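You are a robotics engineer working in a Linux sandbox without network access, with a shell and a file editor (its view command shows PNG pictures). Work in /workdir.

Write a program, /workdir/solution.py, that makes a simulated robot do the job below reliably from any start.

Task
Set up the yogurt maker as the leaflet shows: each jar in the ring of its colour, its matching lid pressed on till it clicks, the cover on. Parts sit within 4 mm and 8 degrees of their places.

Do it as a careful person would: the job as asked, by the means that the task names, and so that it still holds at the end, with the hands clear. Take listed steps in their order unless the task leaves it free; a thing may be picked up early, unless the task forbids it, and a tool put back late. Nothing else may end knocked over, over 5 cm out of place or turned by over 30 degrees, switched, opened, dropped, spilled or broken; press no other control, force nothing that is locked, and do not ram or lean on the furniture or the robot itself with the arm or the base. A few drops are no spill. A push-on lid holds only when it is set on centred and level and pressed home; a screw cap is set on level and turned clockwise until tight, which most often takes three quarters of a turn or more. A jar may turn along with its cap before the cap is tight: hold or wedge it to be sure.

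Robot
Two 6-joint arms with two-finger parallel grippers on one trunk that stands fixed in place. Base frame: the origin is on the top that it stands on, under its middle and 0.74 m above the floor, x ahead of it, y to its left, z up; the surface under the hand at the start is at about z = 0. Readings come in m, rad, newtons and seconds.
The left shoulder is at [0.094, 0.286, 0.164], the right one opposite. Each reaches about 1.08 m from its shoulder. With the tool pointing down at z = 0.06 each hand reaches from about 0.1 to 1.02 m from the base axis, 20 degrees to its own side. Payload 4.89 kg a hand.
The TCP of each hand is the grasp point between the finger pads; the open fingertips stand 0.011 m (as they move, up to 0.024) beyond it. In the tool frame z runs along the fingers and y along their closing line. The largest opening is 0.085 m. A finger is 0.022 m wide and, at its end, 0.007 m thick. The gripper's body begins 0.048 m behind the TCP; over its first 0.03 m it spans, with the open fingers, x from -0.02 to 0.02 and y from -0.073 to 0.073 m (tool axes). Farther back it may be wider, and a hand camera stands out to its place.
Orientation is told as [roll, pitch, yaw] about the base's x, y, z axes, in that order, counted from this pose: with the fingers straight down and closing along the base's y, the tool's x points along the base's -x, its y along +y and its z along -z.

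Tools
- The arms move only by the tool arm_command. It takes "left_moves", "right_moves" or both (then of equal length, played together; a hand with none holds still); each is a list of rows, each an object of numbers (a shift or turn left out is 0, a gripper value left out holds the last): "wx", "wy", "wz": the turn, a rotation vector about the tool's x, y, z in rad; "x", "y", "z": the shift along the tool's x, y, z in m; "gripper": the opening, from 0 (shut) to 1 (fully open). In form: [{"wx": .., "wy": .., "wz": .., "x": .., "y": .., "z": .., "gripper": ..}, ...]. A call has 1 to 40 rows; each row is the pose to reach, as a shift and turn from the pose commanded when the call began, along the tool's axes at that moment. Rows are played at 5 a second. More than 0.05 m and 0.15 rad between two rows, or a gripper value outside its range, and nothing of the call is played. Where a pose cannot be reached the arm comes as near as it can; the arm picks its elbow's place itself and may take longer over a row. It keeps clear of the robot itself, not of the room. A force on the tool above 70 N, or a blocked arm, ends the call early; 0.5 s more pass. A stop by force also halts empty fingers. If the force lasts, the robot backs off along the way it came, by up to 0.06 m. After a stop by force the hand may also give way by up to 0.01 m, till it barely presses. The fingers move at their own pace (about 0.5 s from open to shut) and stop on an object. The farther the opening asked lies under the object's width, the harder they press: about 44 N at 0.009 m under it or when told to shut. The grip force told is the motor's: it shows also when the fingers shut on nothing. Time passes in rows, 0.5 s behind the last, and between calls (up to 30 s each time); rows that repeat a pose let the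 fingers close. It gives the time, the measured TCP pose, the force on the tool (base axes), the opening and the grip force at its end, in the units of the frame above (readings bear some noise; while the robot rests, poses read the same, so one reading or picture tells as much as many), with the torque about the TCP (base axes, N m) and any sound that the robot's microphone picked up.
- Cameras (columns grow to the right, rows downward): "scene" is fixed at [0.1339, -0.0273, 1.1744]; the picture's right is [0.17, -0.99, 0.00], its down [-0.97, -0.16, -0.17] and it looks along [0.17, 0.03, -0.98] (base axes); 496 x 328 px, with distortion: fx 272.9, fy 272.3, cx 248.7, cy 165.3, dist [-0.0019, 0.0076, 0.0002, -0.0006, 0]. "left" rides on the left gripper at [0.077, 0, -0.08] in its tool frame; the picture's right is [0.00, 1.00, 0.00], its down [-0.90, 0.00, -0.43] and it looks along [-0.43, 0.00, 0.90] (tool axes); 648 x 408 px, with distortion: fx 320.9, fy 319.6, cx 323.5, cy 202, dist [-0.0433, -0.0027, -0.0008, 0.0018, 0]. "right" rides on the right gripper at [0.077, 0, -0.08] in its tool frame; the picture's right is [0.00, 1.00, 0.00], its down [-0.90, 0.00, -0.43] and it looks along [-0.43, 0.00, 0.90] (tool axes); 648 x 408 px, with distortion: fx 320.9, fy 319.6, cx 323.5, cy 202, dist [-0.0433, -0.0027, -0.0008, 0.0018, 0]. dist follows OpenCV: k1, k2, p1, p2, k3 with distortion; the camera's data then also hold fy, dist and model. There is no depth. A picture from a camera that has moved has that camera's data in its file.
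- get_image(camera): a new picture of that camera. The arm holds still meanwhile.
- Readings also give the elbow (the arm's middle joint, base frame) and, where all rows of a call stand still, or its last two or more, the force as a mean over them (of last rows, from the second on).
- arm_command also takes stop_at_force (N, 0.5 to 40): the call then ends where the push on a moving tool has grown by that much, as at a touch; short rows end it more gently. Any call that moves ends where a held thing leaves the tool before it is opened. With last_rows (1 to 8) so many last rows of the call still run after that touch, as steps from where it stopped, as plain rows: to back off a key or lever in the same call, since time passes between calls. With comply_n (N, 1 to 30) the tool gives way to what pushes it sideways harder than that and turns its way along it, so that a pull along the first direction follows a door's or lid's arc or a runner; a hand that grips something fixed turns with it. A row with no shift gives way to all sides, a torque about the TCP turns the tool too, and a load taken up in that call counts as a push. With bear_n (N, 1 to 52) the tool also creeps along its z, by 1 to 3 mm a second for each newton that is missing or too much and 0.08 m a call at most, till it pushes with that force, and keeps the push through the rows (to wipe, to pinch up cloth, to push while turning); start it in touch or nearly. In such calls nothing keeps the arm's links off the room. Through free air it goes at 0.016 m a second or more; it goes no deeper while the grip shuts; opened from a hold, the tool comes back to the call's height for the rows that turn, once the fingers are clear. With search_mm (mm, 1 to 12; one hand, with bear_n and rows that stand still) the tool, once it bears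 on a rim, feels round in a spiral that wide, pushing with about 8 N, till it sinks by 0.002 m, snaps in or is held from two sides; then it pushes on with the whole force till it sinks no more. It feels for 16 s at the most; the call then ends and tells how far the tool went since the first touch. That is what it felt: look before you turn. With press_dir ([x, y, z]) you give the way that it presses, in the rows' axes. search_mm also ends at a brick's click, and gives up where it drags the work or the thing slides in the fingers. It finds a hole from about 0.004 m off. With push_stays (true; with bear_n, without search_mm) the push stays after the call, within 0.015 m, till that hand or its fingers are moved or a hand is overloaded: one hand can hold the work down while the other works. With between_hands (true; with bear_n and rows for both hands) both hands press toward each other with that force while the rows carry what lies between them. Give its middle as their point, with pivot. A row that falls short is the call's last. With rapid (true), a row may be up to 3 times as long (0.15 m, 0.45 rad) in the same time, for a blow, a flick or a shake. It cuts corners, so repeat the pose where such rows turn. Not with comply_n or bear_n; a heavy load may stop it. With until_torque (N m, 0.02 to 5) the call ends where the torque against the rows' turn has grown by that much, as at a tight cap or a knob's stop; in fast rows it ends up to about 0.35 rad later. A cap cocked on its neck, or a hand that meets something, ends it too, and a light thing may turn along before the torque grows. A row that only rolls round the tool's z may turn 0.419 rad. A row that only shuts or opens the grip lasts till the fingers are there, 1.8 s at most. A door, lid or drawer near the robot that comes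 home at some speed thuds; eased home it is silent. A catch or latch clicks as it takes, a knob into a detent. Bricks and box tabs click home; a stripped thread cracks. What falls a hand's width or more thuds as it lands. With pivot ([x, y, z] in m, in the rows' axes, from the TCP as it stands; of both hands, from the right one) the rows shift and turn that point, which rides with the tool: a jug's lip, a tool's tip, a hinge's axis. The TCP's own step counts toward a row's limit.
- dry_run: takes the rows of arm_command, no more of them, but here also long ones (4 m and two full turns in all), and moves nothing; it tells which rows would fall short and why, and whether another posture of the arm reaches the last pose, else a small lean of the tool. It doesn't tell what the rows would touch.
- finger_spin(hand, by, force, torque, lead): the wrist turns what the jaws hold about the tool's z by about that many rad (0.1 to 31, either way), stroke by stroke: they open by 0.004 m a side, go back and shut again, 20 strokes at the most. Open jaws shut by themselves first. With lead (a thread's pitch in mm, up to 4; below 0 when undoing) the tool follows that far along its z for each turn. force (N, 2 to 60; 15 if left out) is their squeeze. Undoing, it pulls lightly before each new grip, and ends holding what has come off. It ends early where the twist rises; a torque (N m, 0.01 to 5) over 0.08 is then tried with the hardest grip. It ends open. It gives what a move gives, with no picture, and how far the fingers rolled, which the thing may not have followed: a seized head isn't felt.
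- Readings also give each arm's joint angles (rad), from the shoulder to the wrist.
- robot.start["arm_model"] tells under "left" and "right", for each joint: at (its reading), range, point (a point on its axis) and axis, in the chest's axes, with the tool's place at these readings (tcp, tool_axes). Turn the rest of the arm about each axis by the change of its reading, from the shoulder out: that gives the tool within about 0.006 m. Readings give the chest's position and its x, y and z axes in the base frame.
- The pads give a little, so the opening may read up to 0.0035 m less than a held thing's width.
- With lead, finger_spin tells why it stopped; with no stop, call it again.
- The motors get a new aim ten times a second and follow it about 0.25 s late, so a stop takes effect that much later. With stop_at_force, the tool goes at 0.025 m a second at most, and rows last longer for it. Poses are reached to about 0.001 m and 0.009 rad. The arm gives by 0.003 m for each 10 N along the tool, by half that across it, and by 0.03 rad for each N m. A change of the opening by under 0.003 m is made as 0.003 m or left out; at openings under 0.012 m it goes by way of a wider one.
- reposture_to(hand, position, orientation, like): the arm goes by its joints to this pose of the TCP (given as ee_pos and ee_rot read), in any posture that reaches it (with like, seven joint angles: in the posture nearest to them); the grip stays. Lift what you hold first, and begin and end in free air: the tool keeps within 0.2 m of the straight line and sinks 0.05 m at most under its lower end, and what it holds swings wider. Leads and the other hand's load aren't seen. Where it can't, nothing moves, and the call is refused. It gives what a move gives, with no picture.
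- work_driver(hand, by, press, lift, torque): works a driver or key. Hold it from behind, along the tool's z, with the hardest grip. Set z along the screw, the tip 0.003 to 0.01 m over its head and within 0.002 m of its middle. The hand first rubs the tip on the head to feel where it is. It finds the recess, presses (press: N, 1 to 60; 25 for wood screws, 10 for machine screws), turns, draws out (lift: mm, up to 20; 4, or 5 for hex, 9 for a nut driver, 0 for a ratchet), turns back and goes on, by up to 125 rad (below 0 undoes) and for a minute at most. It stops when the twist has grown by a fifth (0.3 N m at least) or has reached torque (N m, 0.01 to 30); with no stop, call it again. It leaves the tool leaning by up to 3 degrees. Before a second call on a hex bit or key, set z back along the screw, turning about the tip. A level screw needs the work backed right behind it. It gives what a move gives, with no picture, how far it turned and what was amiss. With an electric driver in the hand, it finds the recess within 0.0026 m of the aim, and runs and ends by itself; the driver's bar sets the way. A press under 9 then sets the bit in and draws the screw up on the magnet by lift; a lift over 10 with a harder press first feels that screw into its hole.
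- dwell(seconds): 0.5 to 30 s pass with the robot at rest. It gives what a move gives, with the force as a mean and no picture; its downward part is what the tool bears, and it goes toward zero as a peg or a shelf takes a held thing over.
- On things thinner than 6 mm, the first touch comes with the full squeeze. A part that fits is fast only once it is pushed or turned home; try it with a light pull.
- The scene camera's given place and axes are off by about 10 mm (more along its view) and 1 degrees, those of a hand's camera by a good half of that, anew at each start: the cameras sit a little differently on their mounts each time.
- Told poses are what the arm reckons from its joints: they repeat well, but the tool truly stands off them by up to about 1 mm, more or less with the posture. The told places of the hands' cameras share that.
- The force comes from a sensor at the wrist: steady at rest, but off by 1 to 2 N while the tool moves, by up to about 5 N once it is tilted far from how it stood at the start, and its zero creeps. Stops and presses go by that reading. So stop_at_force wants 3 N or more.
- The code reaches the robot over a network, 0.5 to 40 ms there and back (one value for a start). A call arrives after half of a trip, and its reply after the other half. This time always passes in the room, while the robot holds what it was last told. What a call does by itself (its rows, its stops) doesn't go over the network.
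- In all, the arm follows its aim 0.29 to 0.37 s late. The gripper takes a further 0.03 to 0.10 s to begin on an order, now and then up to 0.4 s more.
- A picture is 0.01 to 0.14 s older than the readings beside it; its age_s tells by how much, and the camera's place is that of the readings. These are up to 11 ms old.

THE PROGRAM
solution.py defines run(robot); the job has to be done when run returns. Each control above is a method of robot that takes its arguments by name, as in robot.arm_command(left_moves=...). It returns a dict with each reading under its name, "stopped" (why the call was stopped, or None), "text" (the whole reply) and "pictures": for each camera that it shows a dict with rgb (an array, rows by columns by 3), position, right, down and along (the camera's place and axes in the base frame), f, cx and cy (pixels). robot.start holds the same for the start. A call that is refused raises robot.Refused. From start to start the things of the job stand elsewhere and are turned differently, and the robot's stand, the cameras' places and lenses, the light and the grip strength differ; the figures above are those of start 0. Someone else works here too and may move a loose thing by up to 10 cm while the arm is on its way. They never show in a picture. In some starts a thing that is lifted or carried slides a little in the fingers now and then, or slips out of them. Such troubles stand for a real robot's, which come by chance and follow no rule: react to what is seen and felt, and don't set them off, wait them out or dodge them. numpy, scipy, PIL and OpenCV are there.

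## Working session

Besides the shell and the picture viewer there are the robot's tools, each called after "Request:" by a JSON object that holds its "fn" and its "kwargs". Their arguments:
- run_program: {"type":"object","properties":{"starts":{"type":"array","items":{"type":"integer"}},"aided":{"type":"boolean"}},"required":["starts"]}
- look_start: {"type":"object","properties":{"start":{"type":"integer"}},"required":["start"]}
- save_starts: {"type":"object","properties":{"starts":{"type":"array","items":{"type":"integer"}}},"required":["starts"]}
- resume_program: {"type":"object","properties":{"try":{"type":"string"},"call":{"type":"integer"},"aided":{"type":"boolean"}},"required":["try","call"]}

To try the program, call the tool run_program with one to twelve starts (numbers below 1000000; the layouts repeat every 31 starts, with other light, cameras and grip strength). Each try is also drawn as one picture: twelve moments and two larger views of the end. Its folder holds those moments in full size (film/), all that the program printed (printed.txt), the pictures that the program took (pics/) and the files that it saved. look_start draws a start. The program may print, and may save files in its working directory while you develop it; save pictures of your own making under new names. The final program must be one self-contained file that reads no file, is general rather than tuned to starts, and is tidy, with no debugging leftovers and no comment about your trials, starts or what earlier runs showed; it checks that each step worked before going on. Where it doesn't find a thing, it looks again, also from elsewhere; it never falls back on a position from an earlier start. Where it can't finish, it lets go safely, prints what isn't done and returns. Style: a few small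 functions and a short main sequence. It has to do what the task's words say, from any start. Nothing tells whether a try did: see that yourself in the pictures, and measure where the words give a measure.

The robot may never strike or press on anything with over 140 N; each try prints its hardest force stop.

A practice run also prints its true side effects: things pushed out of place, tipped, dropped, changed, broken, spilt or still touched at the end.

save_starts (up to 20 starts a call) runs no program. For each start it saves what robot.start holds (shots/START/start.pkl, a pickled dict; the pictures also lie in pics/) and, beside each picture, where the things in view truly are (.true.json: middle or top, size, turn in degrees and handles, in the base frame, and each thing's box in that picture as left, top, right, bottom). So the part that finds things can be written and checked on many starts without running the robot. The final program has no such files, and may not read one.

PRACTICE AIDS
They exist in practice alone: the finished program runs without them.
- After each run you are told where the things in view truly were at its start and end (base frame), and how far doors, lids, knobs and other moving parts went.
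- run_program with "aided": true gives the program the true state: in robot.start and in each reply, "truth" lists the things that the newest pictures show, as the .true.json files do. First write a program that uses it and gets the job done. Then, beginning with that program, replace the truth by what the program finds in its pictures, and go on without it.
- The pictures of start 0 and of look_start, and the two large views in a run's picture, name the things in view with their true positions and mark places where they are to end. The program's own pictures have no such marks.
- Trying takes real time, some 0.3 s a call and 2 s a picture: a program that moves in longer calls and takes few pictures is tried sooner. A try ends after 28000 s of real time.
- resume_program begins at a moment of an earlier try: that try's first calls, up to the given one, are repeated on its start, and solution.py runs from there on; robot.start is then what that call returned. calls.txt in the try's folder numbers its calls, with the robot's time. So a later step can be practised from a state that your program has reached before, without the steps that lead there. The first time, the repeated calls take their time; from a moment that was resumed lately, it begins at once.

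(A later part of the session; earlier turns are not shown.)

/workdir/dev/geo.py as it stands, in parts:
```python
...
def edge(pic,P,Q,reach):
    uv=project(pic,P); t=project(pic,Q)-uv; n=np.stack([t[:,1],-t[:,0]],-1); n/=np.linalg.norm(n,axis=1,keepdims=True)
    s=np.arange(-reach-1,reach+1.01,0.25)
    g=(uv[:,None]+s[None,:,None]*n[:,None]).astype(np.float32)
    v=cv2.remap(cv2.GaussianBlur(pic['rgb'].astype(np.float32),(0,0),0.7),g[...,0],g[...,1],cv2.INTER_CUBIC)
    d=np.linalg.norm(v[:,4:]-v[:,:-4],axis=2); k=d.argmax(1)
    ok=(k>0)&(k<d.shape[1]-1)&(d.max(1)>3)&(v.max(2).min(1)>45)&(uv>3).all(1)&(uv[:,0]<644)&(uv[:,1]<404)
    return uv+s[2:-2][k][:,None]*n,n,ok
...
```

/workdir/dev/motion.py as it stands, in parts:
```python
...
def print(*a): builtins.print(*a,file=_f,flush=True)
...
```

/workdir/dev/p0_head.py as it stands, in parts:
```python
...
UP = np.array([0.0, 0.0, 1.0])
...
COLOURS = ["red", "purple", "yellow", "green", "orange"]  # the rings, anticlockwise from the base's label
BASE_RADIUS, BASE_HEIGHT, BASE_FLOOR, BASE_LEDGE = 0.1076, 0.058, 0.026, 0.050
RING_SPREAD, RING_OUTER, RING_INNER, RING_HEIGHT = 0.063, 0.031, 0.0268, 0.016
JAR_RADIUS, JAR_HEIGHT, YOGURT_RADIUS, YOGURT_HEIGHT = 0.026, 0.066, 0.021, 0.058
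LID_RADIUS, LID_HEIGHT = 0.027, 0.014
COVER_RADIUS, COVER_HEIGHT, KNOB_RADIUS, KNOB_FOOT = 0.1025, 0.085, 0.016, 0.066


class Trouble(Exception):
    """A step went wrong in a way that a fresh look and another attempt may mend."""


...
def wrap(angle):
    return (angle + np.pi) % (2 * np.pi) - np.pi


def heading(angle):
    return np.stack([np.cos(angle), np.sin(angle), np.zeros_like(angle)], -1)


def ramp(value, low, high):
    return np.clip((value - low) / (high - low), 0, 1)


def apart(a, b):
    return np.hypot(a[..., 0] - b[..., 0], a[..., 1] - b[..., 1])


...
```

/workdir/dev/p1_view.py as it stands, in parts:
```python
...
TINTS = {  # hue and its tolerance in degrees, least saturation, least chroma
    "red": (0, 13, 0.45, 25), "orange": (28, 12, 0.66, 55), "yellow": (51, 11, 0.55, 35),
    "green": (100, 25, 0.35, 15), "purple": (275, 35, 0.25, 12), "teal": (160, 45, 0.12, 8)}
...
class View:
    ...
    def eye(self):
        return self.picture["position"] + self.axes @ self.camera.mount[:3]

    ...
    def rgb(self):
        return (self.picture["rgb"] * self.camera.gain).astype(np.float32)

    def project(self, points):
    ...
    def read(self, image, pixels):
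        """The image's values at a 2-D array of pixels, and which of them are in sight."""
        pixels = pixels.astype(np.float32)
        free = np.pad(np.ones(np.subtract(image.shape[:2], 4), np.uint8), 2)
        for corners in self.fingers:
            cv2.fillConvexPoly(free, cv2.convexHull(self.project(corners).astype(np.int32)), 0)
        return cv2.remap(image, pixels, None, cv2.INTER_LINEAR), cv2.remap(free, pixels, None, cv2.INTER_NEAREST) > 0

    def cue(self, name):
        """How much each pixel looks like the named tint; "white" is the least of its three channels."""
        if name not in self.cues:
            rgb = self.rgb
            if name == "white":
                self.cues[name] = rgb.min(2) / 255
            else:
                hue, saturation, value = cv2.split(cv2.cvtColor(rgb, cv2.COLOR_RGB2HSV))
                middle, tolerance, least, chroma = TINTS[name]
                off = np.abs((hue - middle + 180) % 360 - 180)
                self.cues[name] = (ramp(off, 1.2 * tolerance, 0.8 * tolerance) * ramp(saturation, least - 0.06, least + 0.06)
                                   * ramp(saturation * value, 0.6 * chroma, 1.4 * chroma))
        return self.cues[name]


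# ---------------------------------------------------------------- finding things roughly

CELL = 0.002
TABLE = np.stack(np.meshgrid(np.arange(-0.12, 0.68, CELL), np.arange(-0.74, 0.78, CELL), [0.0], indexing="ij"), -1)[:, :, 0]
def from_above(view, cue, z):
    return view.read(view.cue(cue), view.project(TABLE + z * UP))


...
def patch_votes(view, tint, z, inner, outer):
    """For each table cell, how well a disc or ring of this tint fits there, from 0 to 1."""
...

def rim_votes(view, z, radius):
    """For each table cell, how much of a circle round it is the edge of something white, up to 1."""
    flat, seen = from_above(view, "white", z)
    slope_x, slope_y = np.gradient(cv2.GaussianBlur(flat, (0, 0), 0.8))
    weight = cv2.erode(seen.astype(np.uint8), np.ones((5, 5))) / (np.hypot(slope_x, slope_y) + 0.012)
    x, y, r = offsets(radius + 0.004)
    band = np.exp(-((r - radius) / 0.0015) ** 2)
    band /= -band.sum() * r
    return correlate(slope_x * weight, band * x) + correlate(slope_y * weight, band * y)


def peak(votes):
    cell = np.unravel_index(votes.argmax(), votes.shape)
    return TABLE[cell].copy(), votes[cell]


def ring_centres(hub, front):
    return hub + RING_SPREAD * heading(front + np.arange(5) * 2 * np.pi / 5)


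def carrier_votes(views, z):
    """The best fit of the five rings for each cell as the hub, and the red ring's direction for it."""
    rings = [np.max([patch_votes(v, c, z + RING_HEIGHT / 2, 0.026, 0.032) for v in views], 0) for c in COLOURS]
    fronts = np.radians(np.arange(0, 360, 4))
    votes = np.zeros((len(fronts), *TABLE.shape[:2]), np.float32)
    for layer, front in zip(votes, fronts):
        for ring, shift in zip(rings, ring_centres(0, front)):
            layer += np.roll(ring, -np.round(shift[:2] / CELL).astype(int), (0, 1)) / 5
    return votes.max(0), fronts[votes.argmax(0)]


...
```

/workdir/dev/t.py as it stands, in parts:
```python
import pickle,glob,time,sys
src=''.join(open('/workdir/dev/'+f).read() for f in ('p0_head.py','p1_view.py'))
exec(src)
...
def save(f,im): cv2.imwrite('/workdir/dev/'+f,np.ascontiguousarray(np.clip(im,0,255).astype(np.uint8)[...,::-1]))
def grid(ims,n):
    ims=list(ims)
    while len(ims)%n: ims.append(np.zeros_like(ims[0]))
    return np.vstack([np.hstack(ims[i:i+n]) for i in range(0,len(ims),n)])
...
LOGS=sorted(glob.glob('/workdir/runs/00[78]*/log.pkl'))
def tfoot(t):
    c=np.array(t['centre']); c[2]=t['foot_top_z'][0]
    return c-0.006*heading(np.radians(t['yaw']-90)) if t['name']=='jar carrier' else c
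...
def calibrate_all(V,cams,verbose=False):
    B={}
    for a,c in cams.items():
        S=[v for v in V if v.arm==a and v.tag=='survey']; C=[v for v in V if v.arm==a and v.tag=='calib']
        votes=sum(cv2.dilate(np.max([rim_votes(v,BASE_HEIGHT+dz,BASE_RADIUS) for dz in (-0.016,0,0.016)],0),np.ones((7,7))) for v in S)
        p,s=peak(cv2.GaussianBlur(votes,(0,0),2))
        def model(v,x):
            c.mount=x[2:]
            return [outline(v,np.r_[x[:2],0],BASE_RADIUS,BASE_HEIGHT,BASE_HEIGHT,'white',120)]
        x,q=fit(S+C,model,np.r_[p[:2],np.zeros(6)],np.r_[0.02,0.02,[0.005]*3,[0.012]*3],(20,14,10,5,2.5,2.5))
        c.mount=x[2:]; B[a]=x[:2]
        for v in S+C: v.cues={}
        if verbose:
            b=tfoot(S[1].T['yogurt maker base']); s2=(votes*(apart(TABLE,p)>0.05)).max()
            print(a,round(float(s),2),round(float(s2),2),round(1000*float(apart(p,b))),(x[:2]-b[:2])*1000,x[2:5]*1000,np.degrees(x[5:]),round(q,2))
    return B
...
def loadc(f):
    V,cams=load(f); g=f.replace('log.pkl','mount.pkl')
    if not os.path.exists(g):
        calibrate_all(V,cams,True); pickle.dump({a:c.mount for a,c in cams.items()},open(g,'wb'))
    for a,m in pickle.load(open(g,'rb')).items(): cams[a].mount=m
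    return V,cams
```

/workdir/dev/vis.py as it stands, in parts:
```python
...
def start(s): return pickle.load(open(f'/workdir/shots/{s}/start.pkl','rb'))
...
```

View /workdir/dev/a.png

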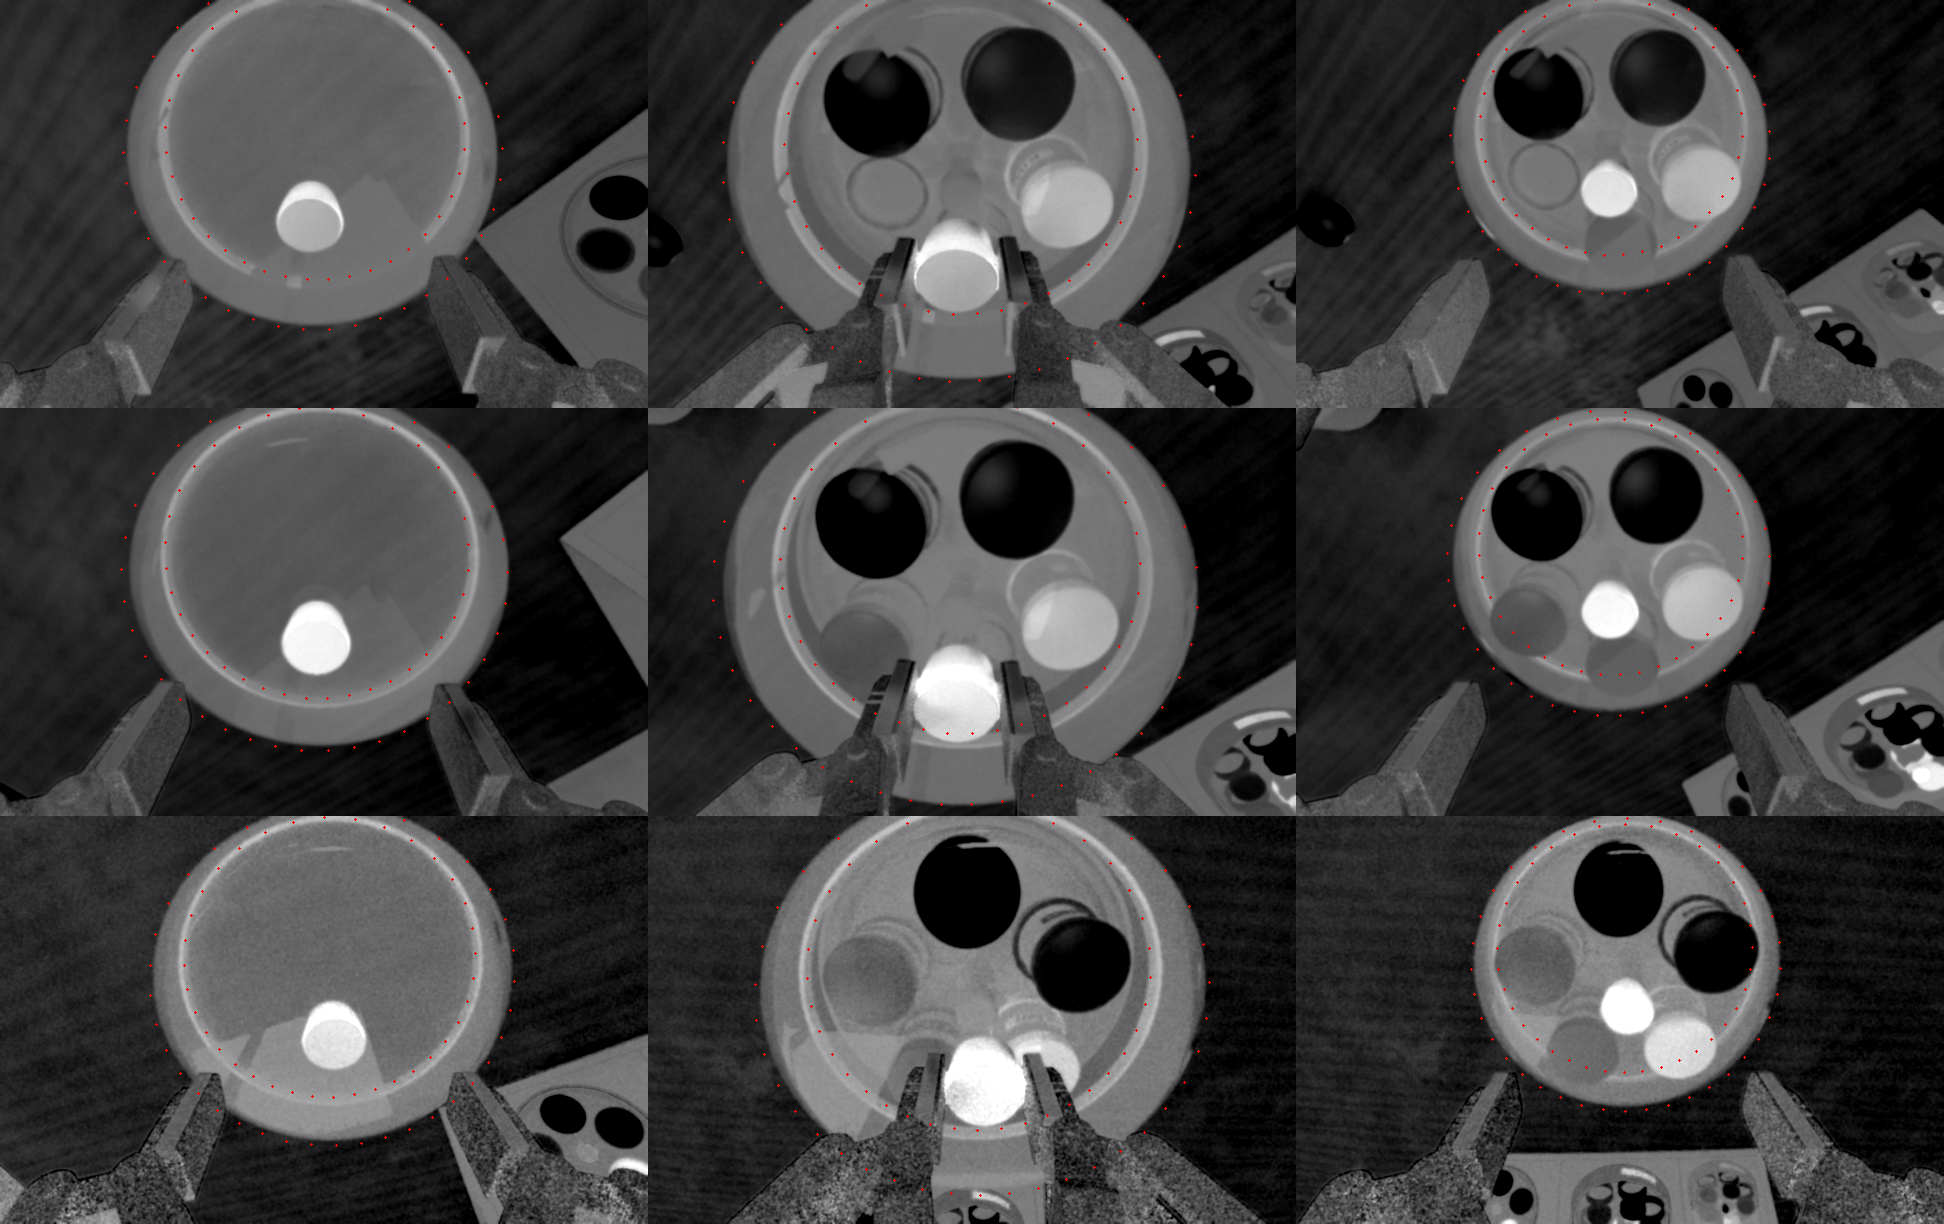

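```bash
cd /workdir/dev; cat > t4.py <<'E'
from t import *
def unroll(views,foot,r,zs,angs,lim=0.2):
    P=foot+r*heading(angs)[None]+zs[:,None,None]*UP; acc=0; W=0
    for v in views:
        d=v.eye-P; dist=np.linalg.norm(d,axis=2); cos=np.sum(d*heading(angs),2)/dist
        col,seen=v.read(v.rgb,v.project(P)); w=(seen*np.clip(cos-lim,0,1)/dist**2)**3
        acc=acc+col*w[...,None]; W=W+w
    return acc/(W[...,None]+1e-9)
rows=[];rows2=[]
for f in LOGS:
    V,cams=loadc(f); S=[v for v in V if v.tag in('survey','calib')]
    T={}
    for v in S: T.update(v.T)
    t=T['yogurt maker base']
    rows.append(unroll(S,tfoot(t),BASE_RADIUS,np.arange(0.06,0,-0.001),np.radians(t['yaw']-90+np.arange(-180,180,0.5))))
    rows[-1]=np.hstack([rows[-1]]+[unroll(S,tfoot(T[n+' yogurt jar']),JAR_RADIUS,np.arange(0.06,0,-0.001),np.radians(T[n+' yogurt jar']['yaw']-90+np.arange(-180,180,2))) for n in ('strawberry','blueberry','lemon','kiwi','peach') if n+' yogurt jar' in T])
    rows[-1]=np.pad(rows[-1],((0,6),(0,1620-rows[-1].shape[1]),(0,0)))
save('a.png',cv2.resize(np.vstack(rows),None,fx=1.2,fy=1.5))
E
python3 t4.py
```

```text
(no output)
```

View /workdir/dev/a.png

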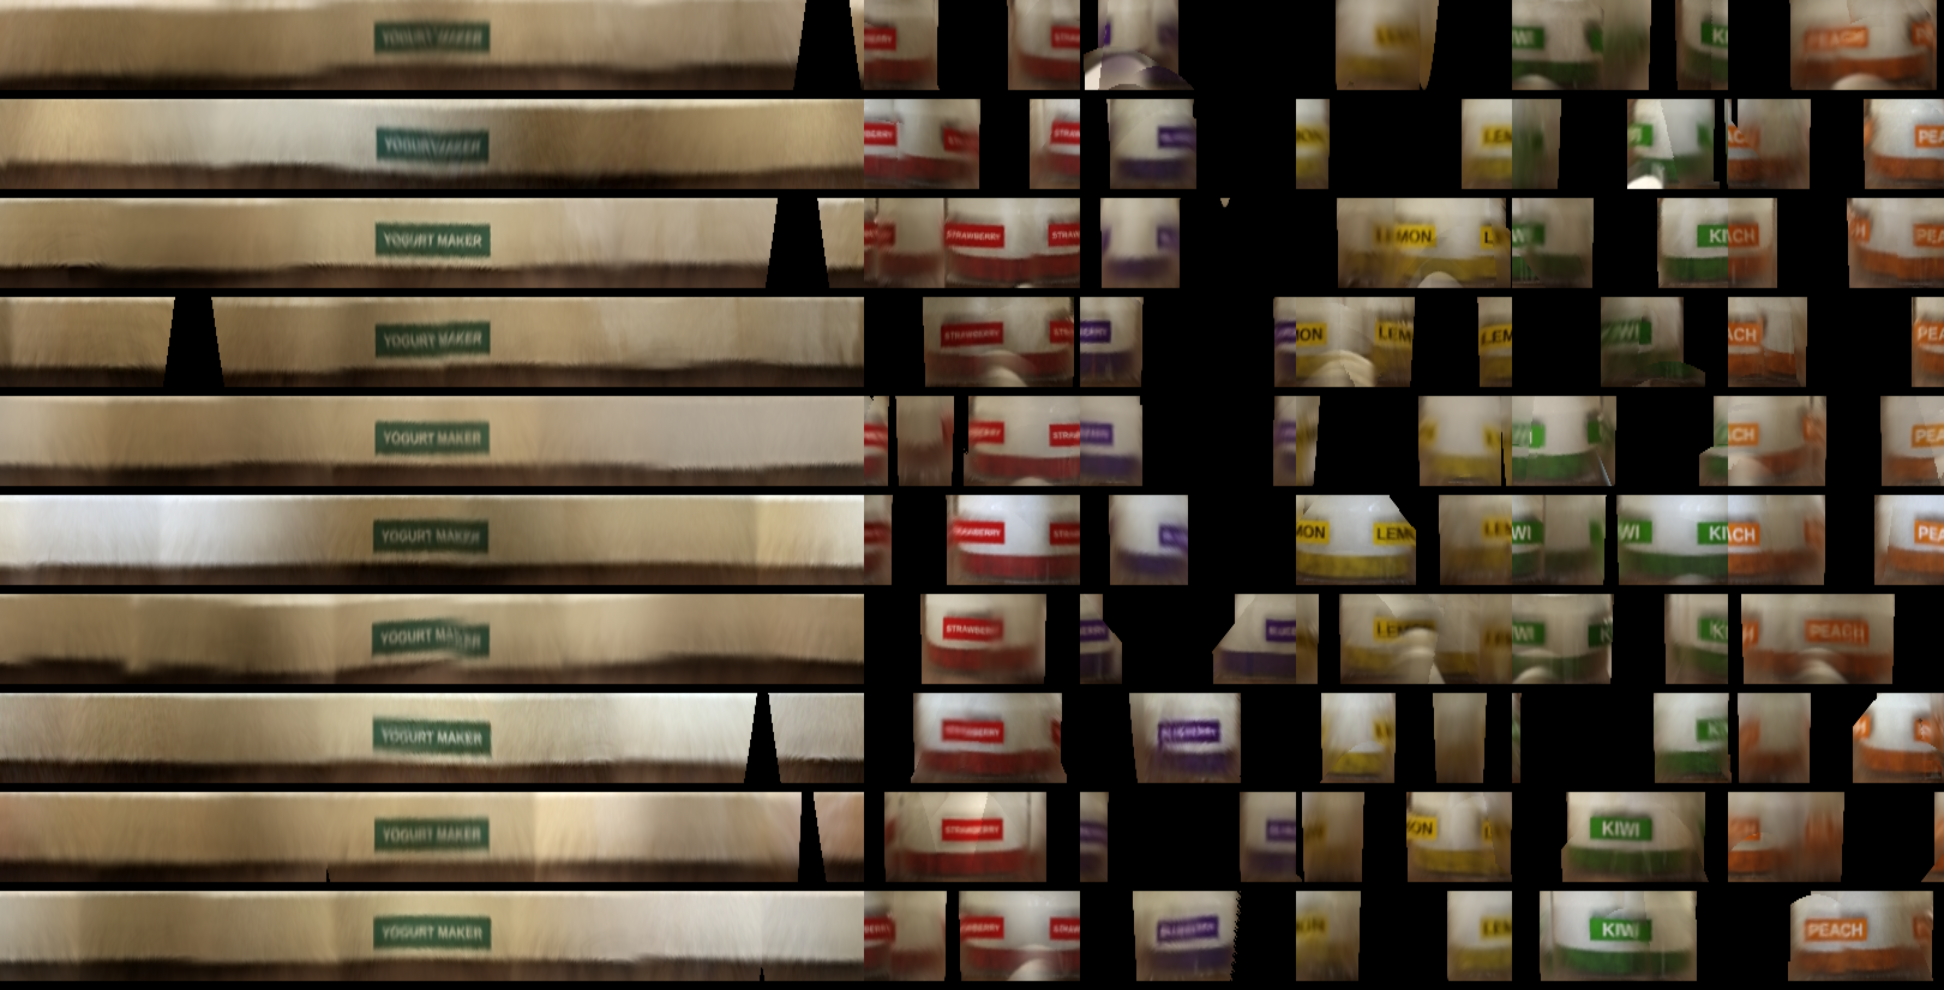

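```bash
cd /workdir/dev; cat > t5.py <<'E'
from t import *
ims=[]
for f in LOGS[4:6]:
    V,cams=loadc(f)
    for i,v in enumerate(V):
        for n,t in v.T.items():
            if t['tilt']>30:
                u=v.project(np.array(t['centre']))
                if 40<u[0]<600 and 30<u[1]<300:
                    print(f[14:25],i,v.tag,t if v.tag=='lost' else '',np.round(v.l['point'],2))
                    x0=int(np.clip(u[0]-80,0,648-160)); y0=int(np.clip(u[1]-80,0,408-160))
                    c=cv2.resize(v.rgb[y0:y0+160,x0:x0+160],None,fx=3,fy=3,interpolation=cv2.INTER_CUBIC); ims.append(c)
                    r,g,b=cv2.split(c); ims.append(np.dstack([((g-r)/(g+r+20)+0.16)*800]*3))
save('a.png',grid(ims[:12],4))
E
python3 t5.py; python3 -c "
from vis import *
import numpy as np
P=np.array([start(s)['left_ee_pos']+start(s)['right_ee_pos']+start(s)['left_ee_rot']+start(s)['right_ee_rot'] for s in range(31)]); print(P.min(0),P.max(0))"
```

```text
008_start0/ 28 lost {'name': 'blueberry yogurt jar', 'centre': [0.398, 0.445, 0.026], 'size': [0.052, 0.052, 0.066], 'yaw': 100.0, 'tilt': 90, 'foot_top_z': [-0.011, 0.062]} [0.34 0.44 0.25]
008_start11 32 lost {'name': 'peach yogurt jar', 'centre': [0.197, 0.013, 0.025], 'size': [0.052, 0.052, 0.066], 'yaw': 45.0, 'tilt': 91, 'foot_top_z': [-0.007, 0.058]} [0.2  0.11 0.25]
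[ 0.3925 -0.0186  0.2524  0.4707 -0.5681  0.2514  0.     -0.002  -0.002
 -0.002  -0.004  -0.004 ] [0.694  0.5766 0.3608 0.6533 0.0042 0.3562 0.002  0.002  0.002  0.002
 0.002  0.002 ]
```

View /workdir/dev/a.png

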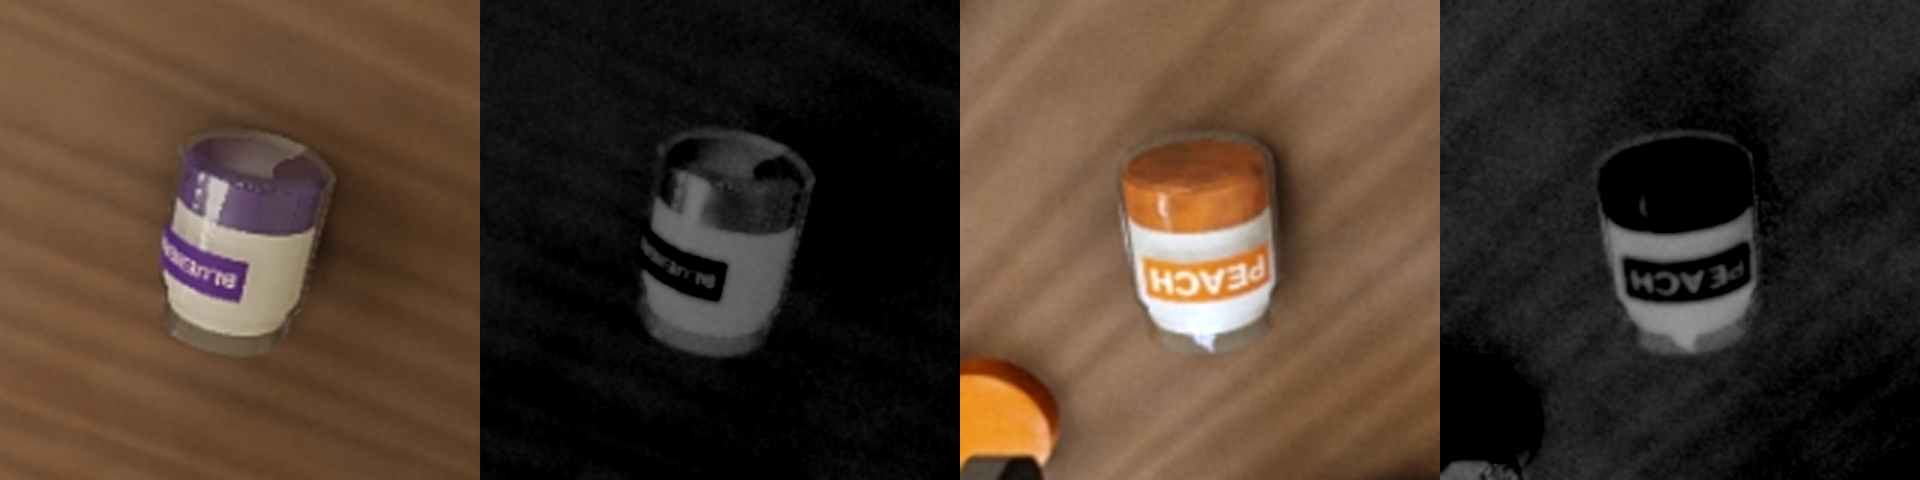

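```bash
cd /workdir/dev; python3 - <<'E'
s=open('p1_view.py').read()
a=s.index("    def cue(self, name):"); b=s.index("# ---------------------------------------------------------------- finding things roughly")
s=s[:a]+'''    def cue(self, name):
        """How much each pixel looks "white", "cool" (unlike the wooden table) or like a tint."""
        if name not in self.cues:
            rgb = cv2.GaussianBlur(self.rgb, (0, 0), 0.6)
            if name == "white":
                self.cues[name] = rgb.min(2) / 255
            elif name == "cool":
                self.cues[name] = 2 * (rgb[..., 1] - rgb[..., 0]) / (rgb[..., 1] + rgb[..., 0] + 20)
            else:
                hue, saturation, value = cv2.split(cv2.cvtColor(rgb, cv2.COLOR_RGB2HSV))
                middle, tolerance, least, chroma = TINTS[name]
                off = np.abs((hue - middle + 180) % 360 - 180)
                self.cues[name] = (ramp(off, 1.2 * tolerance, 0.8 * tolerance) * ramp(saturation, least - 0.06, least + 0.06)
                                   * ramp(saturation * value, 0.6 * chroma, 1.4 * chroma))
        return self.cues[name]


'''+s[b:]
s=s.replace('''def rim_votes(view, z, radius):
    """For each table cell, how much of a circle round it is the edge of something white, up to 1."""
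    flat, seen = from_above(view, "white", z)''','''def rim_votes(view, cue, z, radius):
    """For each table cell, along how much of a circle round it the cue falls off outwards, up to 1."""
    flat, seen = from_above(view, cue, z)''')
a=s.index("def carrier_votes")
s=s[:a]+'''def wall(views, cue, foot, radius, heights, angles):
    """The cue on an upright cylinder's wall for each angle, from the views that face it, and its weight."""
    out = heading(angles)
    points = foot + radius * out + heights[:, None, None] * UP
    total, weights = 0, 0
    for view in views:
        sight = view.eye - points
        distance = np.linalg.norm(sight, axis=2)
        values, seen = view.read(view.cue(cue), view.project(points))
        weight = seen * np.maximum(np.sum(sight * out, 2) / distance - 0.15, 0) / distance ** 2
        total, weights = total + (weight * values).mean(0), weights + weight.mean(0)
    return total / (weights + 1e-6), weights


# ---------------------------------------------------------------- measuring things finely

def outline(view, foot, radius, low, high, cue, count=72):
    """The silhouette of an upright cylinder (of a hole, if the radius is negative): points, outward normals, cue."""
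    out = heading(np.arange(count) * 2 * np.pi / count)
    points = foot + radius * out
    facing = np.sum((view.eye - points) * out, 1) > 0
    return points + np.where(facing, low, high)[:, None] * UP, out, cue


def edges(view, points, out, cue, reach):
    """Searches across a contour for where the cue falls off: pixels, their normals, which were found, which in sight.

    Glare shifts the border of a tint, so the last, short search goes by the change of colour itself.
    """
    pixels = view.project(points)
    along = view.project(points + 1e-3 * np.cross(UP, out)) - pixels
    normal = along[:, ::-1] * [1, -1] / (np.linalg.norm(along, axis=1, keepdims=True) + 1e-9)
    normal *= np.sign(np.sum(normal * (view.project(points + 1e-3 * out) - pixels), 1, keepdims=True))
    steps = np.arange(-reach - 1.5, reach + 1.6, 0.25)
    across = pixels[:, None] + steps[:, None] * normal[:, None]
    values, seen = view.read(view.cue(cue), across)
    if cue in TINTS and reach < 3:
        colours = cv2.GaussianBlur(np.sqrt(view.read(view.rgb, across)[0]), (9, 1), 2.0)
        fall = np.linalg.norm(colours[:, :-8] - colours[:, 8:], axis=2) / 20 * (values.max(1, keepdims=True) > 0.05)
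    else:
        values = cv2.GaussianBlur(values, (9, 1), 2.0)
        fall = values[:, :-8] - values[:, 8:]
    best = fall.argmax(1)
    found = seen.all(1) & (best > 0) & (best < fall.shape[1] - 1) & (fall.max(1) > 0.02)
    return pixels + steps[4:-4][best, None] * normal, normal, found, seen.all(1)


def fit(views, model, guess, leeway, reaches=(12, 6, 4, 2.5)):
    """Fits model(view, values), a list of outlines, to the views' edges, searching less far each time.

    Returns the values and the share of the visible contour that lies on an edge.
    """
    guess, leeway = np.array(guess, float), np.array(leeway)
    values = guess

    def misses(trial):
        return np.concatenate([np.sum((view.project(part[0]) - pixels) * normal, 1)[found]
                               for view, parts in zip(views, marks)
                               for part, (pixels, normal, found, _) in zip(model(view, trial), parts)])

    for reach in reaches:
        marks = [[edges(view, *part, reach) for part in model(view, values)] for view in views]
        for _ in range(4):
            miss = misses(values)
            slopes = np.array([misses(values + step) - miss for step in np.diag(leeway * 1e-5)]) * 1e5
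            weighted = slopes / (1 + (4 * miss / reach) ** 2)
            values = values - leeway * np.linalg.solve(weighted @ slopes.T + np.eye(len(guess)),
                                                       weighted @ miss + (values - guess) / leeway)
    visible = sum(mark[3].sum() for parts in marks for mark in parts)
    return values, np.sum(np.abs(misses(values)) < 1.5) / max(visible, 30)
'''
open('p1_view.py','w').write(s)
s=open('t.py').read()
s=s.replace("rim_votes(v,BASE_HEIGHT+dz","rim_votes(v,'white',BASE_HEIGHT+dz")
open('t.py','w').write(s)
E
rm ../runs/*/mount.pkl
cat > t2.py <<'E'
from t import *
import collections
R=collections.defaultdict(list)
for f in LOGS:
    V,cams=loadc(f)
    for v in V:
        if v.tag not in('hover','over','done','held table') or v.name not in v.T: continue
        n=v.name; t=v.T[n]; p=tfoot(t); p[2]=t['centre'][2]-t['size'][2]/2
        if v.tag in('hover','held table'): p[2]=0
        if 'lid' in n: k='lid'; m=lambda v,x:[outline(v,np.r_[x[:2],p[2]],x[2],0.0,x[3],n.split()[0])]; g=[0.027,0.013]
        elif 'yogurt' in n: k='jar'; m=lambda v,x:[outline(v,np.r_[x[:2],p[2]],x[2],0.058,0.058,'white')]; g=[0.021,0]
        elif 'cover' in n: k='cover'; m=lambda v,x:[outline(v,np.r_[x[:2],p[2]],x[2],0.0,x[3],'cool'),outline(v,np.r_[x[:2],p[2]],-x[4],0.0,x[3],'cool'),outline(v,np.r_[x[:2],p[2]],0.1015,0,x[5],'cool')]; g=[0.1025,0.005,0.1,0.05]
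        else:
            k='carrier'; m=lambda v,x:[outline(v,c,r,0,RING_HEIGHT,col) for c,col in zip(ring_centres(np.r_[x[:2],p[2]],x[4]),COLOURS) for r in (x[2],-x[3])]; g=[0.031,0.0268,np.radians(v.T[n]['yaw']-90)]
        x,q=fit([v],m,np.r_[p[:2],g],np.r_[0.01,0.01,[0.003]*len(g)],(8,4,2.5))
        d=v.l['axes'].T@np.r_[x[:2]-p[:2],0]
        R[k,v.tag].append(np.r_[d[:2]*1000,x[2:4 if k!='cover' else 6]*1000,q])
for k,r in sorted(R.items()):
    r=np.array(r); print(k,len(r),'med',np.median(r,0),'sd',r.std(0),'minq %.2f'%r[:,-1].min())
E
python3 t2.py | tail -16
```

```text
('carrier', 'done') 6 med [-0.19  0.18 30.81 27.27  0.82] sd [0.91 0.61 0.03 0.05 0.04] minq 0.77
('carrier', 'held table') 6 med [-1.05  0.45 31.03 26.91  0.78] sd [0.39 1.09 0.05 0.06 0.03] minq 0.69
('carrier', 'hover') 6 med [-0.85  0.71 31.09 26.94  0.81] sd [0.41 1.13 0.06 0.07 0.03] minq 0.75
('carrier', 'over') 6 med [-0.47  0.5  30.88 27.26  0.79] sd [0.65 0.84 0.1  0.05 0.02] minq 0.75
('cover', 'done') 6 med [ -0.02   0.08 102.52  10.15 101.22  47.77   0.69] sd [0.55 0.8  0.36 0.7  0.51 0.17 0.05] minq 0.59
('cover', 'held table') 7 med [ -0.54   0.07 103.     9.58 100.14  48.75   0.78] sd [0.44 1.08 0.18 0.46 0.85 0.43 0.08] minq 0.62
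('cover', 'hover') 7 med [ -0.14   0.14 102.62  10.16 100.71  48.47   0.81] sd [0.42 1.04 0.2  0.37 1.11 0.27 0.04] minq 0.73
('cover', 'over') 6 med [ -0.62  -0.14 103.09   9.5  100.35  48.67   0.84] sd [0.54 0.84 0.46 0.73 0.17 0.27 0.05] minq 0.77
('jar', 'done') 28 med [-0.66  0.22 21.23  0.    0.74] sd [0.92 0.61 0.61 0.   0.08] minq 0.56
('jar', 'held table') 30 med [-0.92  0.67 21.19  0.    0.67] sd [0.69 0.66 0.4  0.   0.19] minq 0.33
('jar', 'hover') 30 med [-0.97  0.61 21.11  0.    0.75] sd [0.7  0.58 0.19 0.   0.05] minq 0.67
('jar', 'over') 28 med [-0.53  0.41 21.12  0.    0.68] sd [0.87 0.56 0.49 0.   0.2 ] minq 0.18
('lid', 'done') 28 med [-0.89  0.05 26.82 12.35  0.87] sd [1.14 0.78 0.34 1.84 0.1 ] minq 0.56
('lid', 'held table') 29 med [-0.93  0.22 26.9  12.02  0.94] sd [0.61 0.93 0.46 0.72 0.12] minq 0.56
('lid', 'hover') 30 med [-0.85  0.15 26.88 11.94  0.94] sd [0.58 0.87 0.18 0.57 0.11] minq 0.68
('lid', 'over') 28 med [-0.99  0.42 27.09 11.47  0.91] sd [0.98 0.78 0.46 0.88 0.1 ] minq 0.62
```

```bash
cd /workdir/dev; python3 - <<'E'
s=open('p0_head.py').read()
a=s.index("BASE_RADIUS,"); b=s.index("class Trouble")
s=s[:a]+'''BASE_RADIUS, BASE_HEIGHT, BASE_FLOOR, BASE_LEDGE = 0.1076, 0.058, 0.026, 0.050
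RING_SPREAD, RING_OUTER, RING_INNER, RING_HEIGHT = 0.063, 0.031, 0.027, 0.016
YOGURT_RADIUS, YOGURT_HEIGHT = 0.0211, 0.058


'''+s[b:]
open('p0_head.py','w').write(s)
E
cat > p2_things.py <<'E'


# ---------------------------------------------------------------- the parts

class Part:
    """A part, known by foot (the middle of its underside; None while it is not found) and the way that it faces.

    width and grip_height tell how it is held, lead how far it slides into its seat, seat_z where that is.
    """
    radius = height = width = grip_height = lead = seat_z = 0.0

    def __init__(self, colour=""):
        self.name = f"{colour} {type(self).__name__.lower()}".strip()
        self.colour, self.foot, self.front = colour, None, 0.0
        self.placed = self.lying = False
        self.failed_grasps = []

    def posts(self):
        """Upright cylinders (x, y, radius, top) that enclose the part."""
        return [(*self.foot[:2], self.radius, self.foot[2] + self.height)]

    def measure(self, view, foot, front=None, z_leeway=1e-6):
        """The foot and front that fit the view best near the given ones, and how well, from 0 to 1."""
        values, quality = fit([view], lambda view, trial: self.outlines(view, trial[:3], trial[3]),
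                              [*foot, self.front if front is None else front], [0.005, 0.005, z_leeway, 0.1])
        return values[:3], values[3], quality


class Base(Part):
    radius, height = BASE_RADIUS, BASE_HEIGHT

    def outlines(self, view, foot, front):
        return [outline(view, foot, self.radius, self.height, self.height, "white", 120)]

    def find(self, views):
        votes = sum(cv2.dilate(np.max([rim_votes(view, "white", self.height + error, self.radius)
                                       for error in (-0.016, 0, 0.016)], 0), np.ones((7, 7))) for view in views)
        foot, score = peak(cv2.GaussianBlur(votes, (0, 0), 2))
        self.foot = foot if score > 0.6 else None

    def find_label(self, views):
        """Sets front to the middle of the label on the wall; tells whether the whole label was seen."""
        angles = np.radians(np.arange(0, 360, 0.5))
        green, weights = wall(views, "cool", self.foot, self.radius, np.linspace(0.025, 0.042, 12), angles)
        off = np.degrees(np.abs(wrap(angles - angles[:, None])))
        match = (off < 23.7) @ (ramp(green, 0, 0.16) - 0.4)
        best = match.argmax()
        self.front = angles[best]
        return match[best] > 25 and weights[off[best] < 30].min() > 0.1


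class Carrier(Part):
    radius, height, width, grip_height, lead, seat_z = 0.094, 0.078, 0.024, 0.078, 0.016, BASE_FLOOR

    def posts(self):
        rings = [(x, y, RING_OUTER, z + RING_HEIGHT) for x, y, z in ring_centres(self.foot, self.front)]
        return rings + [(*self.foot[:2], 0.014, self.foot[2] + self.height)]

    def outlines(self, view, foot, front):
        return [outline(view, centre, radius, 0, RING_HEIGHT, colour, 48)
                for centre, colour in zip(ring_centres(foot, front), COLOURS) for radius in (RING_OUTER, -RING_INNER)]

    def spot(self, views, z=0.0):
        """The likeliest foot and front in these views, with a score up to 1."""
        rings = [np.max([patch_votes(view, colour, z + RING_HEIGHT / 2, 0.026, 0.032) for view in views], 0)
                 for colour in COLOURS]
        spots = []
        for front in np.radians(np.arange(0, 360, 3)):
            shifts = np.round(ring_centres(0, front)[:, :2] / CELL).astype(int)
            foot, score = peak(sum(np.roll(ring, -shift, (0, 1)) for ring, shift in zip(rings, shifts)))
            spots.append((foot + z * UP, front, score / 3.5))
        return max(spots, key=lambda spot: spot[2])


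class Jar(Part):
    radius, height, width, grip_height, lead, seat_z = 0.026, 0.066, 0.052, 0.045, 0.016, BASE_FLOOR

    def outlines(self, view, foot, front):
        return [outline(view, foot, YOGURT_RADIUS, YOGURT_HEIGHT, YOGURT_HEIGHT, "white")]


class Lid(Part):
    radius, height, width, grip_height, lead, seat_z = 0.027, 0.014, 0.054, 0.022, 0.011, 0.082

    def outlines(self, view, foot, front):
        return [outline(view, foot, self.radius, 0, 0.012, self.colour)]

    def spot(self, views, z=0.0):
        foot, score = peak(np.max([patch_votes(view, self.colour, z + 0.007, 0, self.radius) for view in views], 0))
        return foot + z * UP, 0.0, score


class Cover(Part):
    radius, height, width, grip_height, lead, seat_z = 0.1027, 0.085, 0.0316, 0.092, 0.009, BASE_LEDGE

    def posts(self):
        x, y, z = self.foot
        return [(x, y, self.radius, z + 0.052), (x, y, 0.09, z + 0.066), (x, y, self.width / 2, z + self.height)]

    def outlines(self, view, foot, front):
        return [outline(view, foot, radius, 0, high, "cool") for radius, high in
                ((self.radius, 0.01), (-0.1005, 0.01), (0.1015, 0.0485))]

    def spot(self, views, z=0.0):
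        knob = np.max([patch_votes(view, "teal", z + 0.076, 0, self.width / 2) for view in views], 0)
        band = np.max([rim_votes(view, "cool", z + 0.006, self.radius + 0.001) for view in views], 0)
        foot, score = peak(knob + band)
        return foot + z * UP, 0.0, score / 1.5


def jar_colours(views, foot):
    """How much of each colour shows on the wall of a jar that stands at foot."""
    angles = np.radians(np.arange(0, 360, 5))
    shown = [wall(views, colour, foot, Jar.radius, np.linspace(0.008, 0.042, 16), angles) for colour in COLOURS]
    return np.array([tint @ weights / (weights.sum() + 1) for tint, weights in shown])


def standing_jars(views, free):
    """The feet of the jars that stand on free table cells."""
    votes = np.max([rim_votes(view, "white", YOGURT_HEIGHT, YOGURT_RADIUS) for view in views], 0) * free
    feet = []
    while len(feet) < 8:
        foot, score = peak(votes)
        if score < 0.3:
            break
        feet.append((foot,score))
        votes[apart(TABLE, foot) < 0.045] = 0
    return feet
E
sed -i "s/('p0_head.py','p1_view.py')/('p0_head.py','p1_view.py','p2_things.py')/" t.py
cat >> t.py <<'E'
JN=dict(red='strawberry',purple='blueberry',yellow='lemon',green='kiwi',orange='peach')
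def tname(p): return dict(Base='yogurt maker base',Carrier='jar carrier',Cover='dome cover',Lid=p.colour+' jar lid',Jar=JN.get(p.colour,'')+' yogurt jar')[type(p).__name__]
E
cat > t6.py <<'E'
from t import *
for f in LOGS:
    V,cams=loadc(f); S=[v for v in V if v.tag in('survey','calib')]
    T={}
    for v in S: T.update(v.T)
    t0=time.time()
    b=Base(); b.foot=tfoot(T[tname(b)]); ok=b.find_label(S)
    out=f"{f[14:25]} label {ok} {np.degrees(wrap(b.front-np.radians(T[tname(b)]['yaw']-90))):.1f} "
    for p in [Carrier(),Cover()]+[Lid(c) for c in COLOURS]:
        foot,front,s=p.spot(S); out+=f"| {p.name[:3]} {s:.2f} {1000*apart(foot,tfoot(T[tname(p)])):.0f}"
    print(out,round(time.time()-t0,1)); out='    '
    for foot,s in standing_jars(S,apart(TABLE,b.foot)>0.13):
        d=[apart(foot,tfoot(T[JN[c]+' yogurt jar'])) if JN[c]+' yogurt jar' in T else 9 for c in COLOURS]; k=np.argmin(d); e=jar_colours(S,foot)
        out+=f"| {s:.2f} {1000*d[k]:.0f} {COLOURS[k][0]} {e[k]:.2f}/{np.delete(e,k).max():.2f}" if d[k]<0.02 else f"| F {s:.2f} {e.max():.2f}"
    print(out)
    out='    hover'
    for v in V:
        if v.tag=='hover' and 'yogurt' in v.name:
            k=[JN[c]+' yogurt jar' for c in COLOURS].index(v.name); e=jar_colours([v],tfoot(v.T[v.name])); out+=f"| {COLOURS[k][0]} {e[k]:.2f}/{np.delete(e,k).max():.2f}"
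    print(out)
E
python3 t6.py
```

```text
007_start1/ label False 0.0 | car 1.30 2| cov 1.07 2| red 0.97 4| pur 0.99 1| yel 0.98 2| gre 1.00 1| ora 1.00 1 6.3
    | 0.93 1 g 0.24/0.02| 0.92 1 p 0.02/0.00| 0.92 1 r 0.42/0.01| 0.91 0 y 0.16/0.24| 0.84 3 o 0.28/0.00| F 0.57 0.00| F 0.54 0.00| F 0.53 0.00
    hover
007_start2/ label True -0.5 | car 1.38 1| cov 1.08 1| red 1.00 1| pur 1.00 1| yel 1.00 3| gre 0.99 1| ora 0.95 2 6.3
    | 0.92 1 g 0.20/0.00| 0.92 1 o 0.29/0.00| 0.92 1 y 0.57/0.02| 0.92 1 r 0.49/0.00| 0.89 1 p 0.20/0.00| F 0.63 0.01| F 0.54 0.00| F 0.52 0.00
    hover
007_start22 label True 0.0 | car 1.31 1| cov 1.05 1| red 1.00 0| pur 0.98 4| yel 1.00 3| gre 0.99 1| ora 0.94 3 5.2
    | 0.92 1 o 0.38/0.00| 0.92 1 p 0.02/0.00| 0.91 1 r 0.51/0.01| 0.91 1 y 0.38/0.06| 0.89 2 g 0.37/0.01| F 0.56 0.00| F 0.56 0.02| F 0.52 0.32
    hover
007_start8/ label False 0.0 | car 1.18 4| cov 1.06 3| red 1.00 1| pur 0.98 1| yel 1.00 2| gre 1.00 1| ora 0.97 1 6.6
    | 0.92 1 r 0.38/0.01| 0.92 1 y 0.40/0.11| 0.90 2 g 0.28/0.03| 0.89 1 o 0.39/0.00| 0.88 2 p 0.15/0.01| F 0.58 0.02| F 0.54 0.02| F 0.51 0.19
    hover
008_start0/ label False 0.0 | car 1.35 1| cov 1.02 1| red 1.00 1| pur 0.99 0| yel 1.00 1| gre 0.98 1| ora 0.97 1 7.3
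    | 0.91 2 o 0.18/0.00| 0.89 1 r 0.46/0.00| 0.88 2 y 0.35/0.01| 0.86 2 p 0.27/0.00| 0.77 1 g 0.31/0.00| F 0.74 0.04| F 0.65 0.08| F 0.54 0.02
    hover| o 0.22/0.00| r 0.47/0.01| p 0.16/0.00| g 0.16/0.01| y 0.23/0.04
008_start11 label False -1.0 | car 1.37 1| cov 1.09 1| red 1.00 0| pur 1.00 2| yel 1.00 1| gre 0.99 1| ora 0.98 1 6.2
    | 0.93 1 p 0.20/0.00| 0.93 1 g 0.35/0.00| 0.92 1 o 0.26/0.00| 0.92 1 y 0.51/0.03| 0.91 1 r 0.50/0.00| F 0.61 0.87| F 0.57 0.00| F 0.56 0.00
    hover| y 0.54/0.25| r 0.51/0.00| g 0.38/0.03| o 0.39/0.00| p 0.25/0.00
008_start20 label False -1.0 | car 1.35 2| cov 1.04 3| red 1.00 2| pur 0.82 3| yel 0.98 2| gre 0.99 2| ora 1.00 3 6.2
    | 0.93 1 o 0.32/0.00| 0.92 1 g 0.24/0.02| 0.92 0 y 0.19/0.08| 0.92 2 p 0.15/0.00| 0.77 4 r 0.51/0.01| F 0.65 0.01| F 0.58 0.22| F 0.58 0.00
    hover| g 0.18/0.07| o 0.07/0.00| y 0.49/0.08| p 0.09/0.01| r 0.40/0.03
008_start29 label True -0.5 | car 1.38 1| cov 1.12 0| red 1.00 1| pur 0.56 568| yel 1.00 2| gre 0.98 1| ora 0.95 0 5.8
    | 0.94 1 y 0.39/0.02| 0.93 0 g 0.34/0.00| 0.93 1 o 0.35/0.00| 0.92 2 p 0.37/0.00| 0.91 1 r 0.51/0.00| F 0.56 0.00| F 0.55 0.11| F 0.54 0.03
    hover| p 0.20/0.01| r 0.07/0.05| y 0.55/0.15| o 0.34/0.00| g 0.09/0.06
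008_start3/ label False -0.5 | car 1.37 2| cov 1.07 1| red 1.00 2| pur 0.99 1| yel 1.00 4| gre 0.99 1| ora 1.00 3 5.8
    | 0.92 1 y 0.30/0.12| 0.92 1 g 0.25/0.04| 0.91 1 o 0.39/0.00| 0.91 1 p 0.13/0.01| 0.90 0 r 0.55/0.01| F 0.60 0.22| F 0.58 0.09| F 0.56 0.00
    hover| r 0.47/0.07| p 0.05/0.01| y 0.14/0.16| g 0.13/0.10| o 0.38/0.00
008_start6/ label True 0.0 | car 1.38 0| cov 1.12 1| red 1.00 1| pur 1.00 2| yel 1.00 1| gre 0.99 1| ora 0.95 1 6.3
    | 0.92 1 r 0.43/0.00| 0.91 0 p 0.25/0.00| 0.90 1 y 0.47/0.02| 0.90 1 g 0.41/0.00| 0.89 0 o 0.26/0.00| F 0.64 0.00| F 0.56 0.00| F 0.56 0.05
    hover| g 0.10/0.02| p 0.24/0.01| r 0.54/0.04| o 0.47/0.00| y 0.33/0.05
```

```bash
cd /workdir/dev; cat > t7.py <<'E'
from t import *
H={c:0 for c in COLOURS}
for f in LOGS:
    V,cams=loadc(f)
    for v in V:
        if v.tag not in('survey','hover'): continue
        for c in COLOURS:
            t=v.T.get(JN[c]+' yogurt jar')
            if not t or t['tilt']>3 or t['foot_top_z'][0]>0.003: continue
            out=heading(np.radians(np.arange(0,360,5))); P=tfoot(t)+0.026*out+np.linspace(0.008,0.042,16)[:,None,None]*UP
            s=v.eye-P; cos=np.sum(s*out,2)/np.linalg.norm(s,axis=2)
            col,seen=v.read(cv2.GaussianBlur(v.rgb,(0,0),0.6),v.project(P)); h=cv2.cvtColor(col,cv2.COLOR_RGB2HSV)[seen&(cos>0.25)]
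            H[c]=H[c]+np.histogram2d(h[:,1],(h[:,0]+120)%360,[30,120],[[0,1],[0,240]])[0]
    if '29' in f:
        print([v.T['purple jar lid'] for v in V if 'purple jar lid' in v.T][0]); 
        A=grid([v.rgb[::2,::2] for v in V if v.tag=='survey'],3)
ims=[]
for c in COLOURS:
    im=cv2.applyColorMap((np.log1p(H[c])/np.log1p(H[c].max())*255).astype(np.uint8),cv2.COLORMAP_TURBO)[...,::-1]
    im=cv2.resize(im,(960,180),interpolation=cv2.INTER_NEAREST)
    for d in range(0,240,10): cv2.putText(im,str(d-120),(d*4,12),0,0.35,(255,255,255)); cv2.line(im,(d*4,0),(d*4,500),(90,90,90))
    for s in range(5): cv2.line(im,(0,s*36),(1440,s*36),(90,90,90))
    ims.append(np.pad(im,((0,0),(0,12),(0,0))))
save('a.png',np.vstack(ims+[A]))
E
python3 t7.py
```

```text
{'name': 'purple jar lid', 'centre': [0.008, -0.26, 0.007], 'size': [0.054, 0.054, 0.014], 'yaw': -57.0, 'tilt': 0, 'foot_top_z': [0.0, 0.014]}
```

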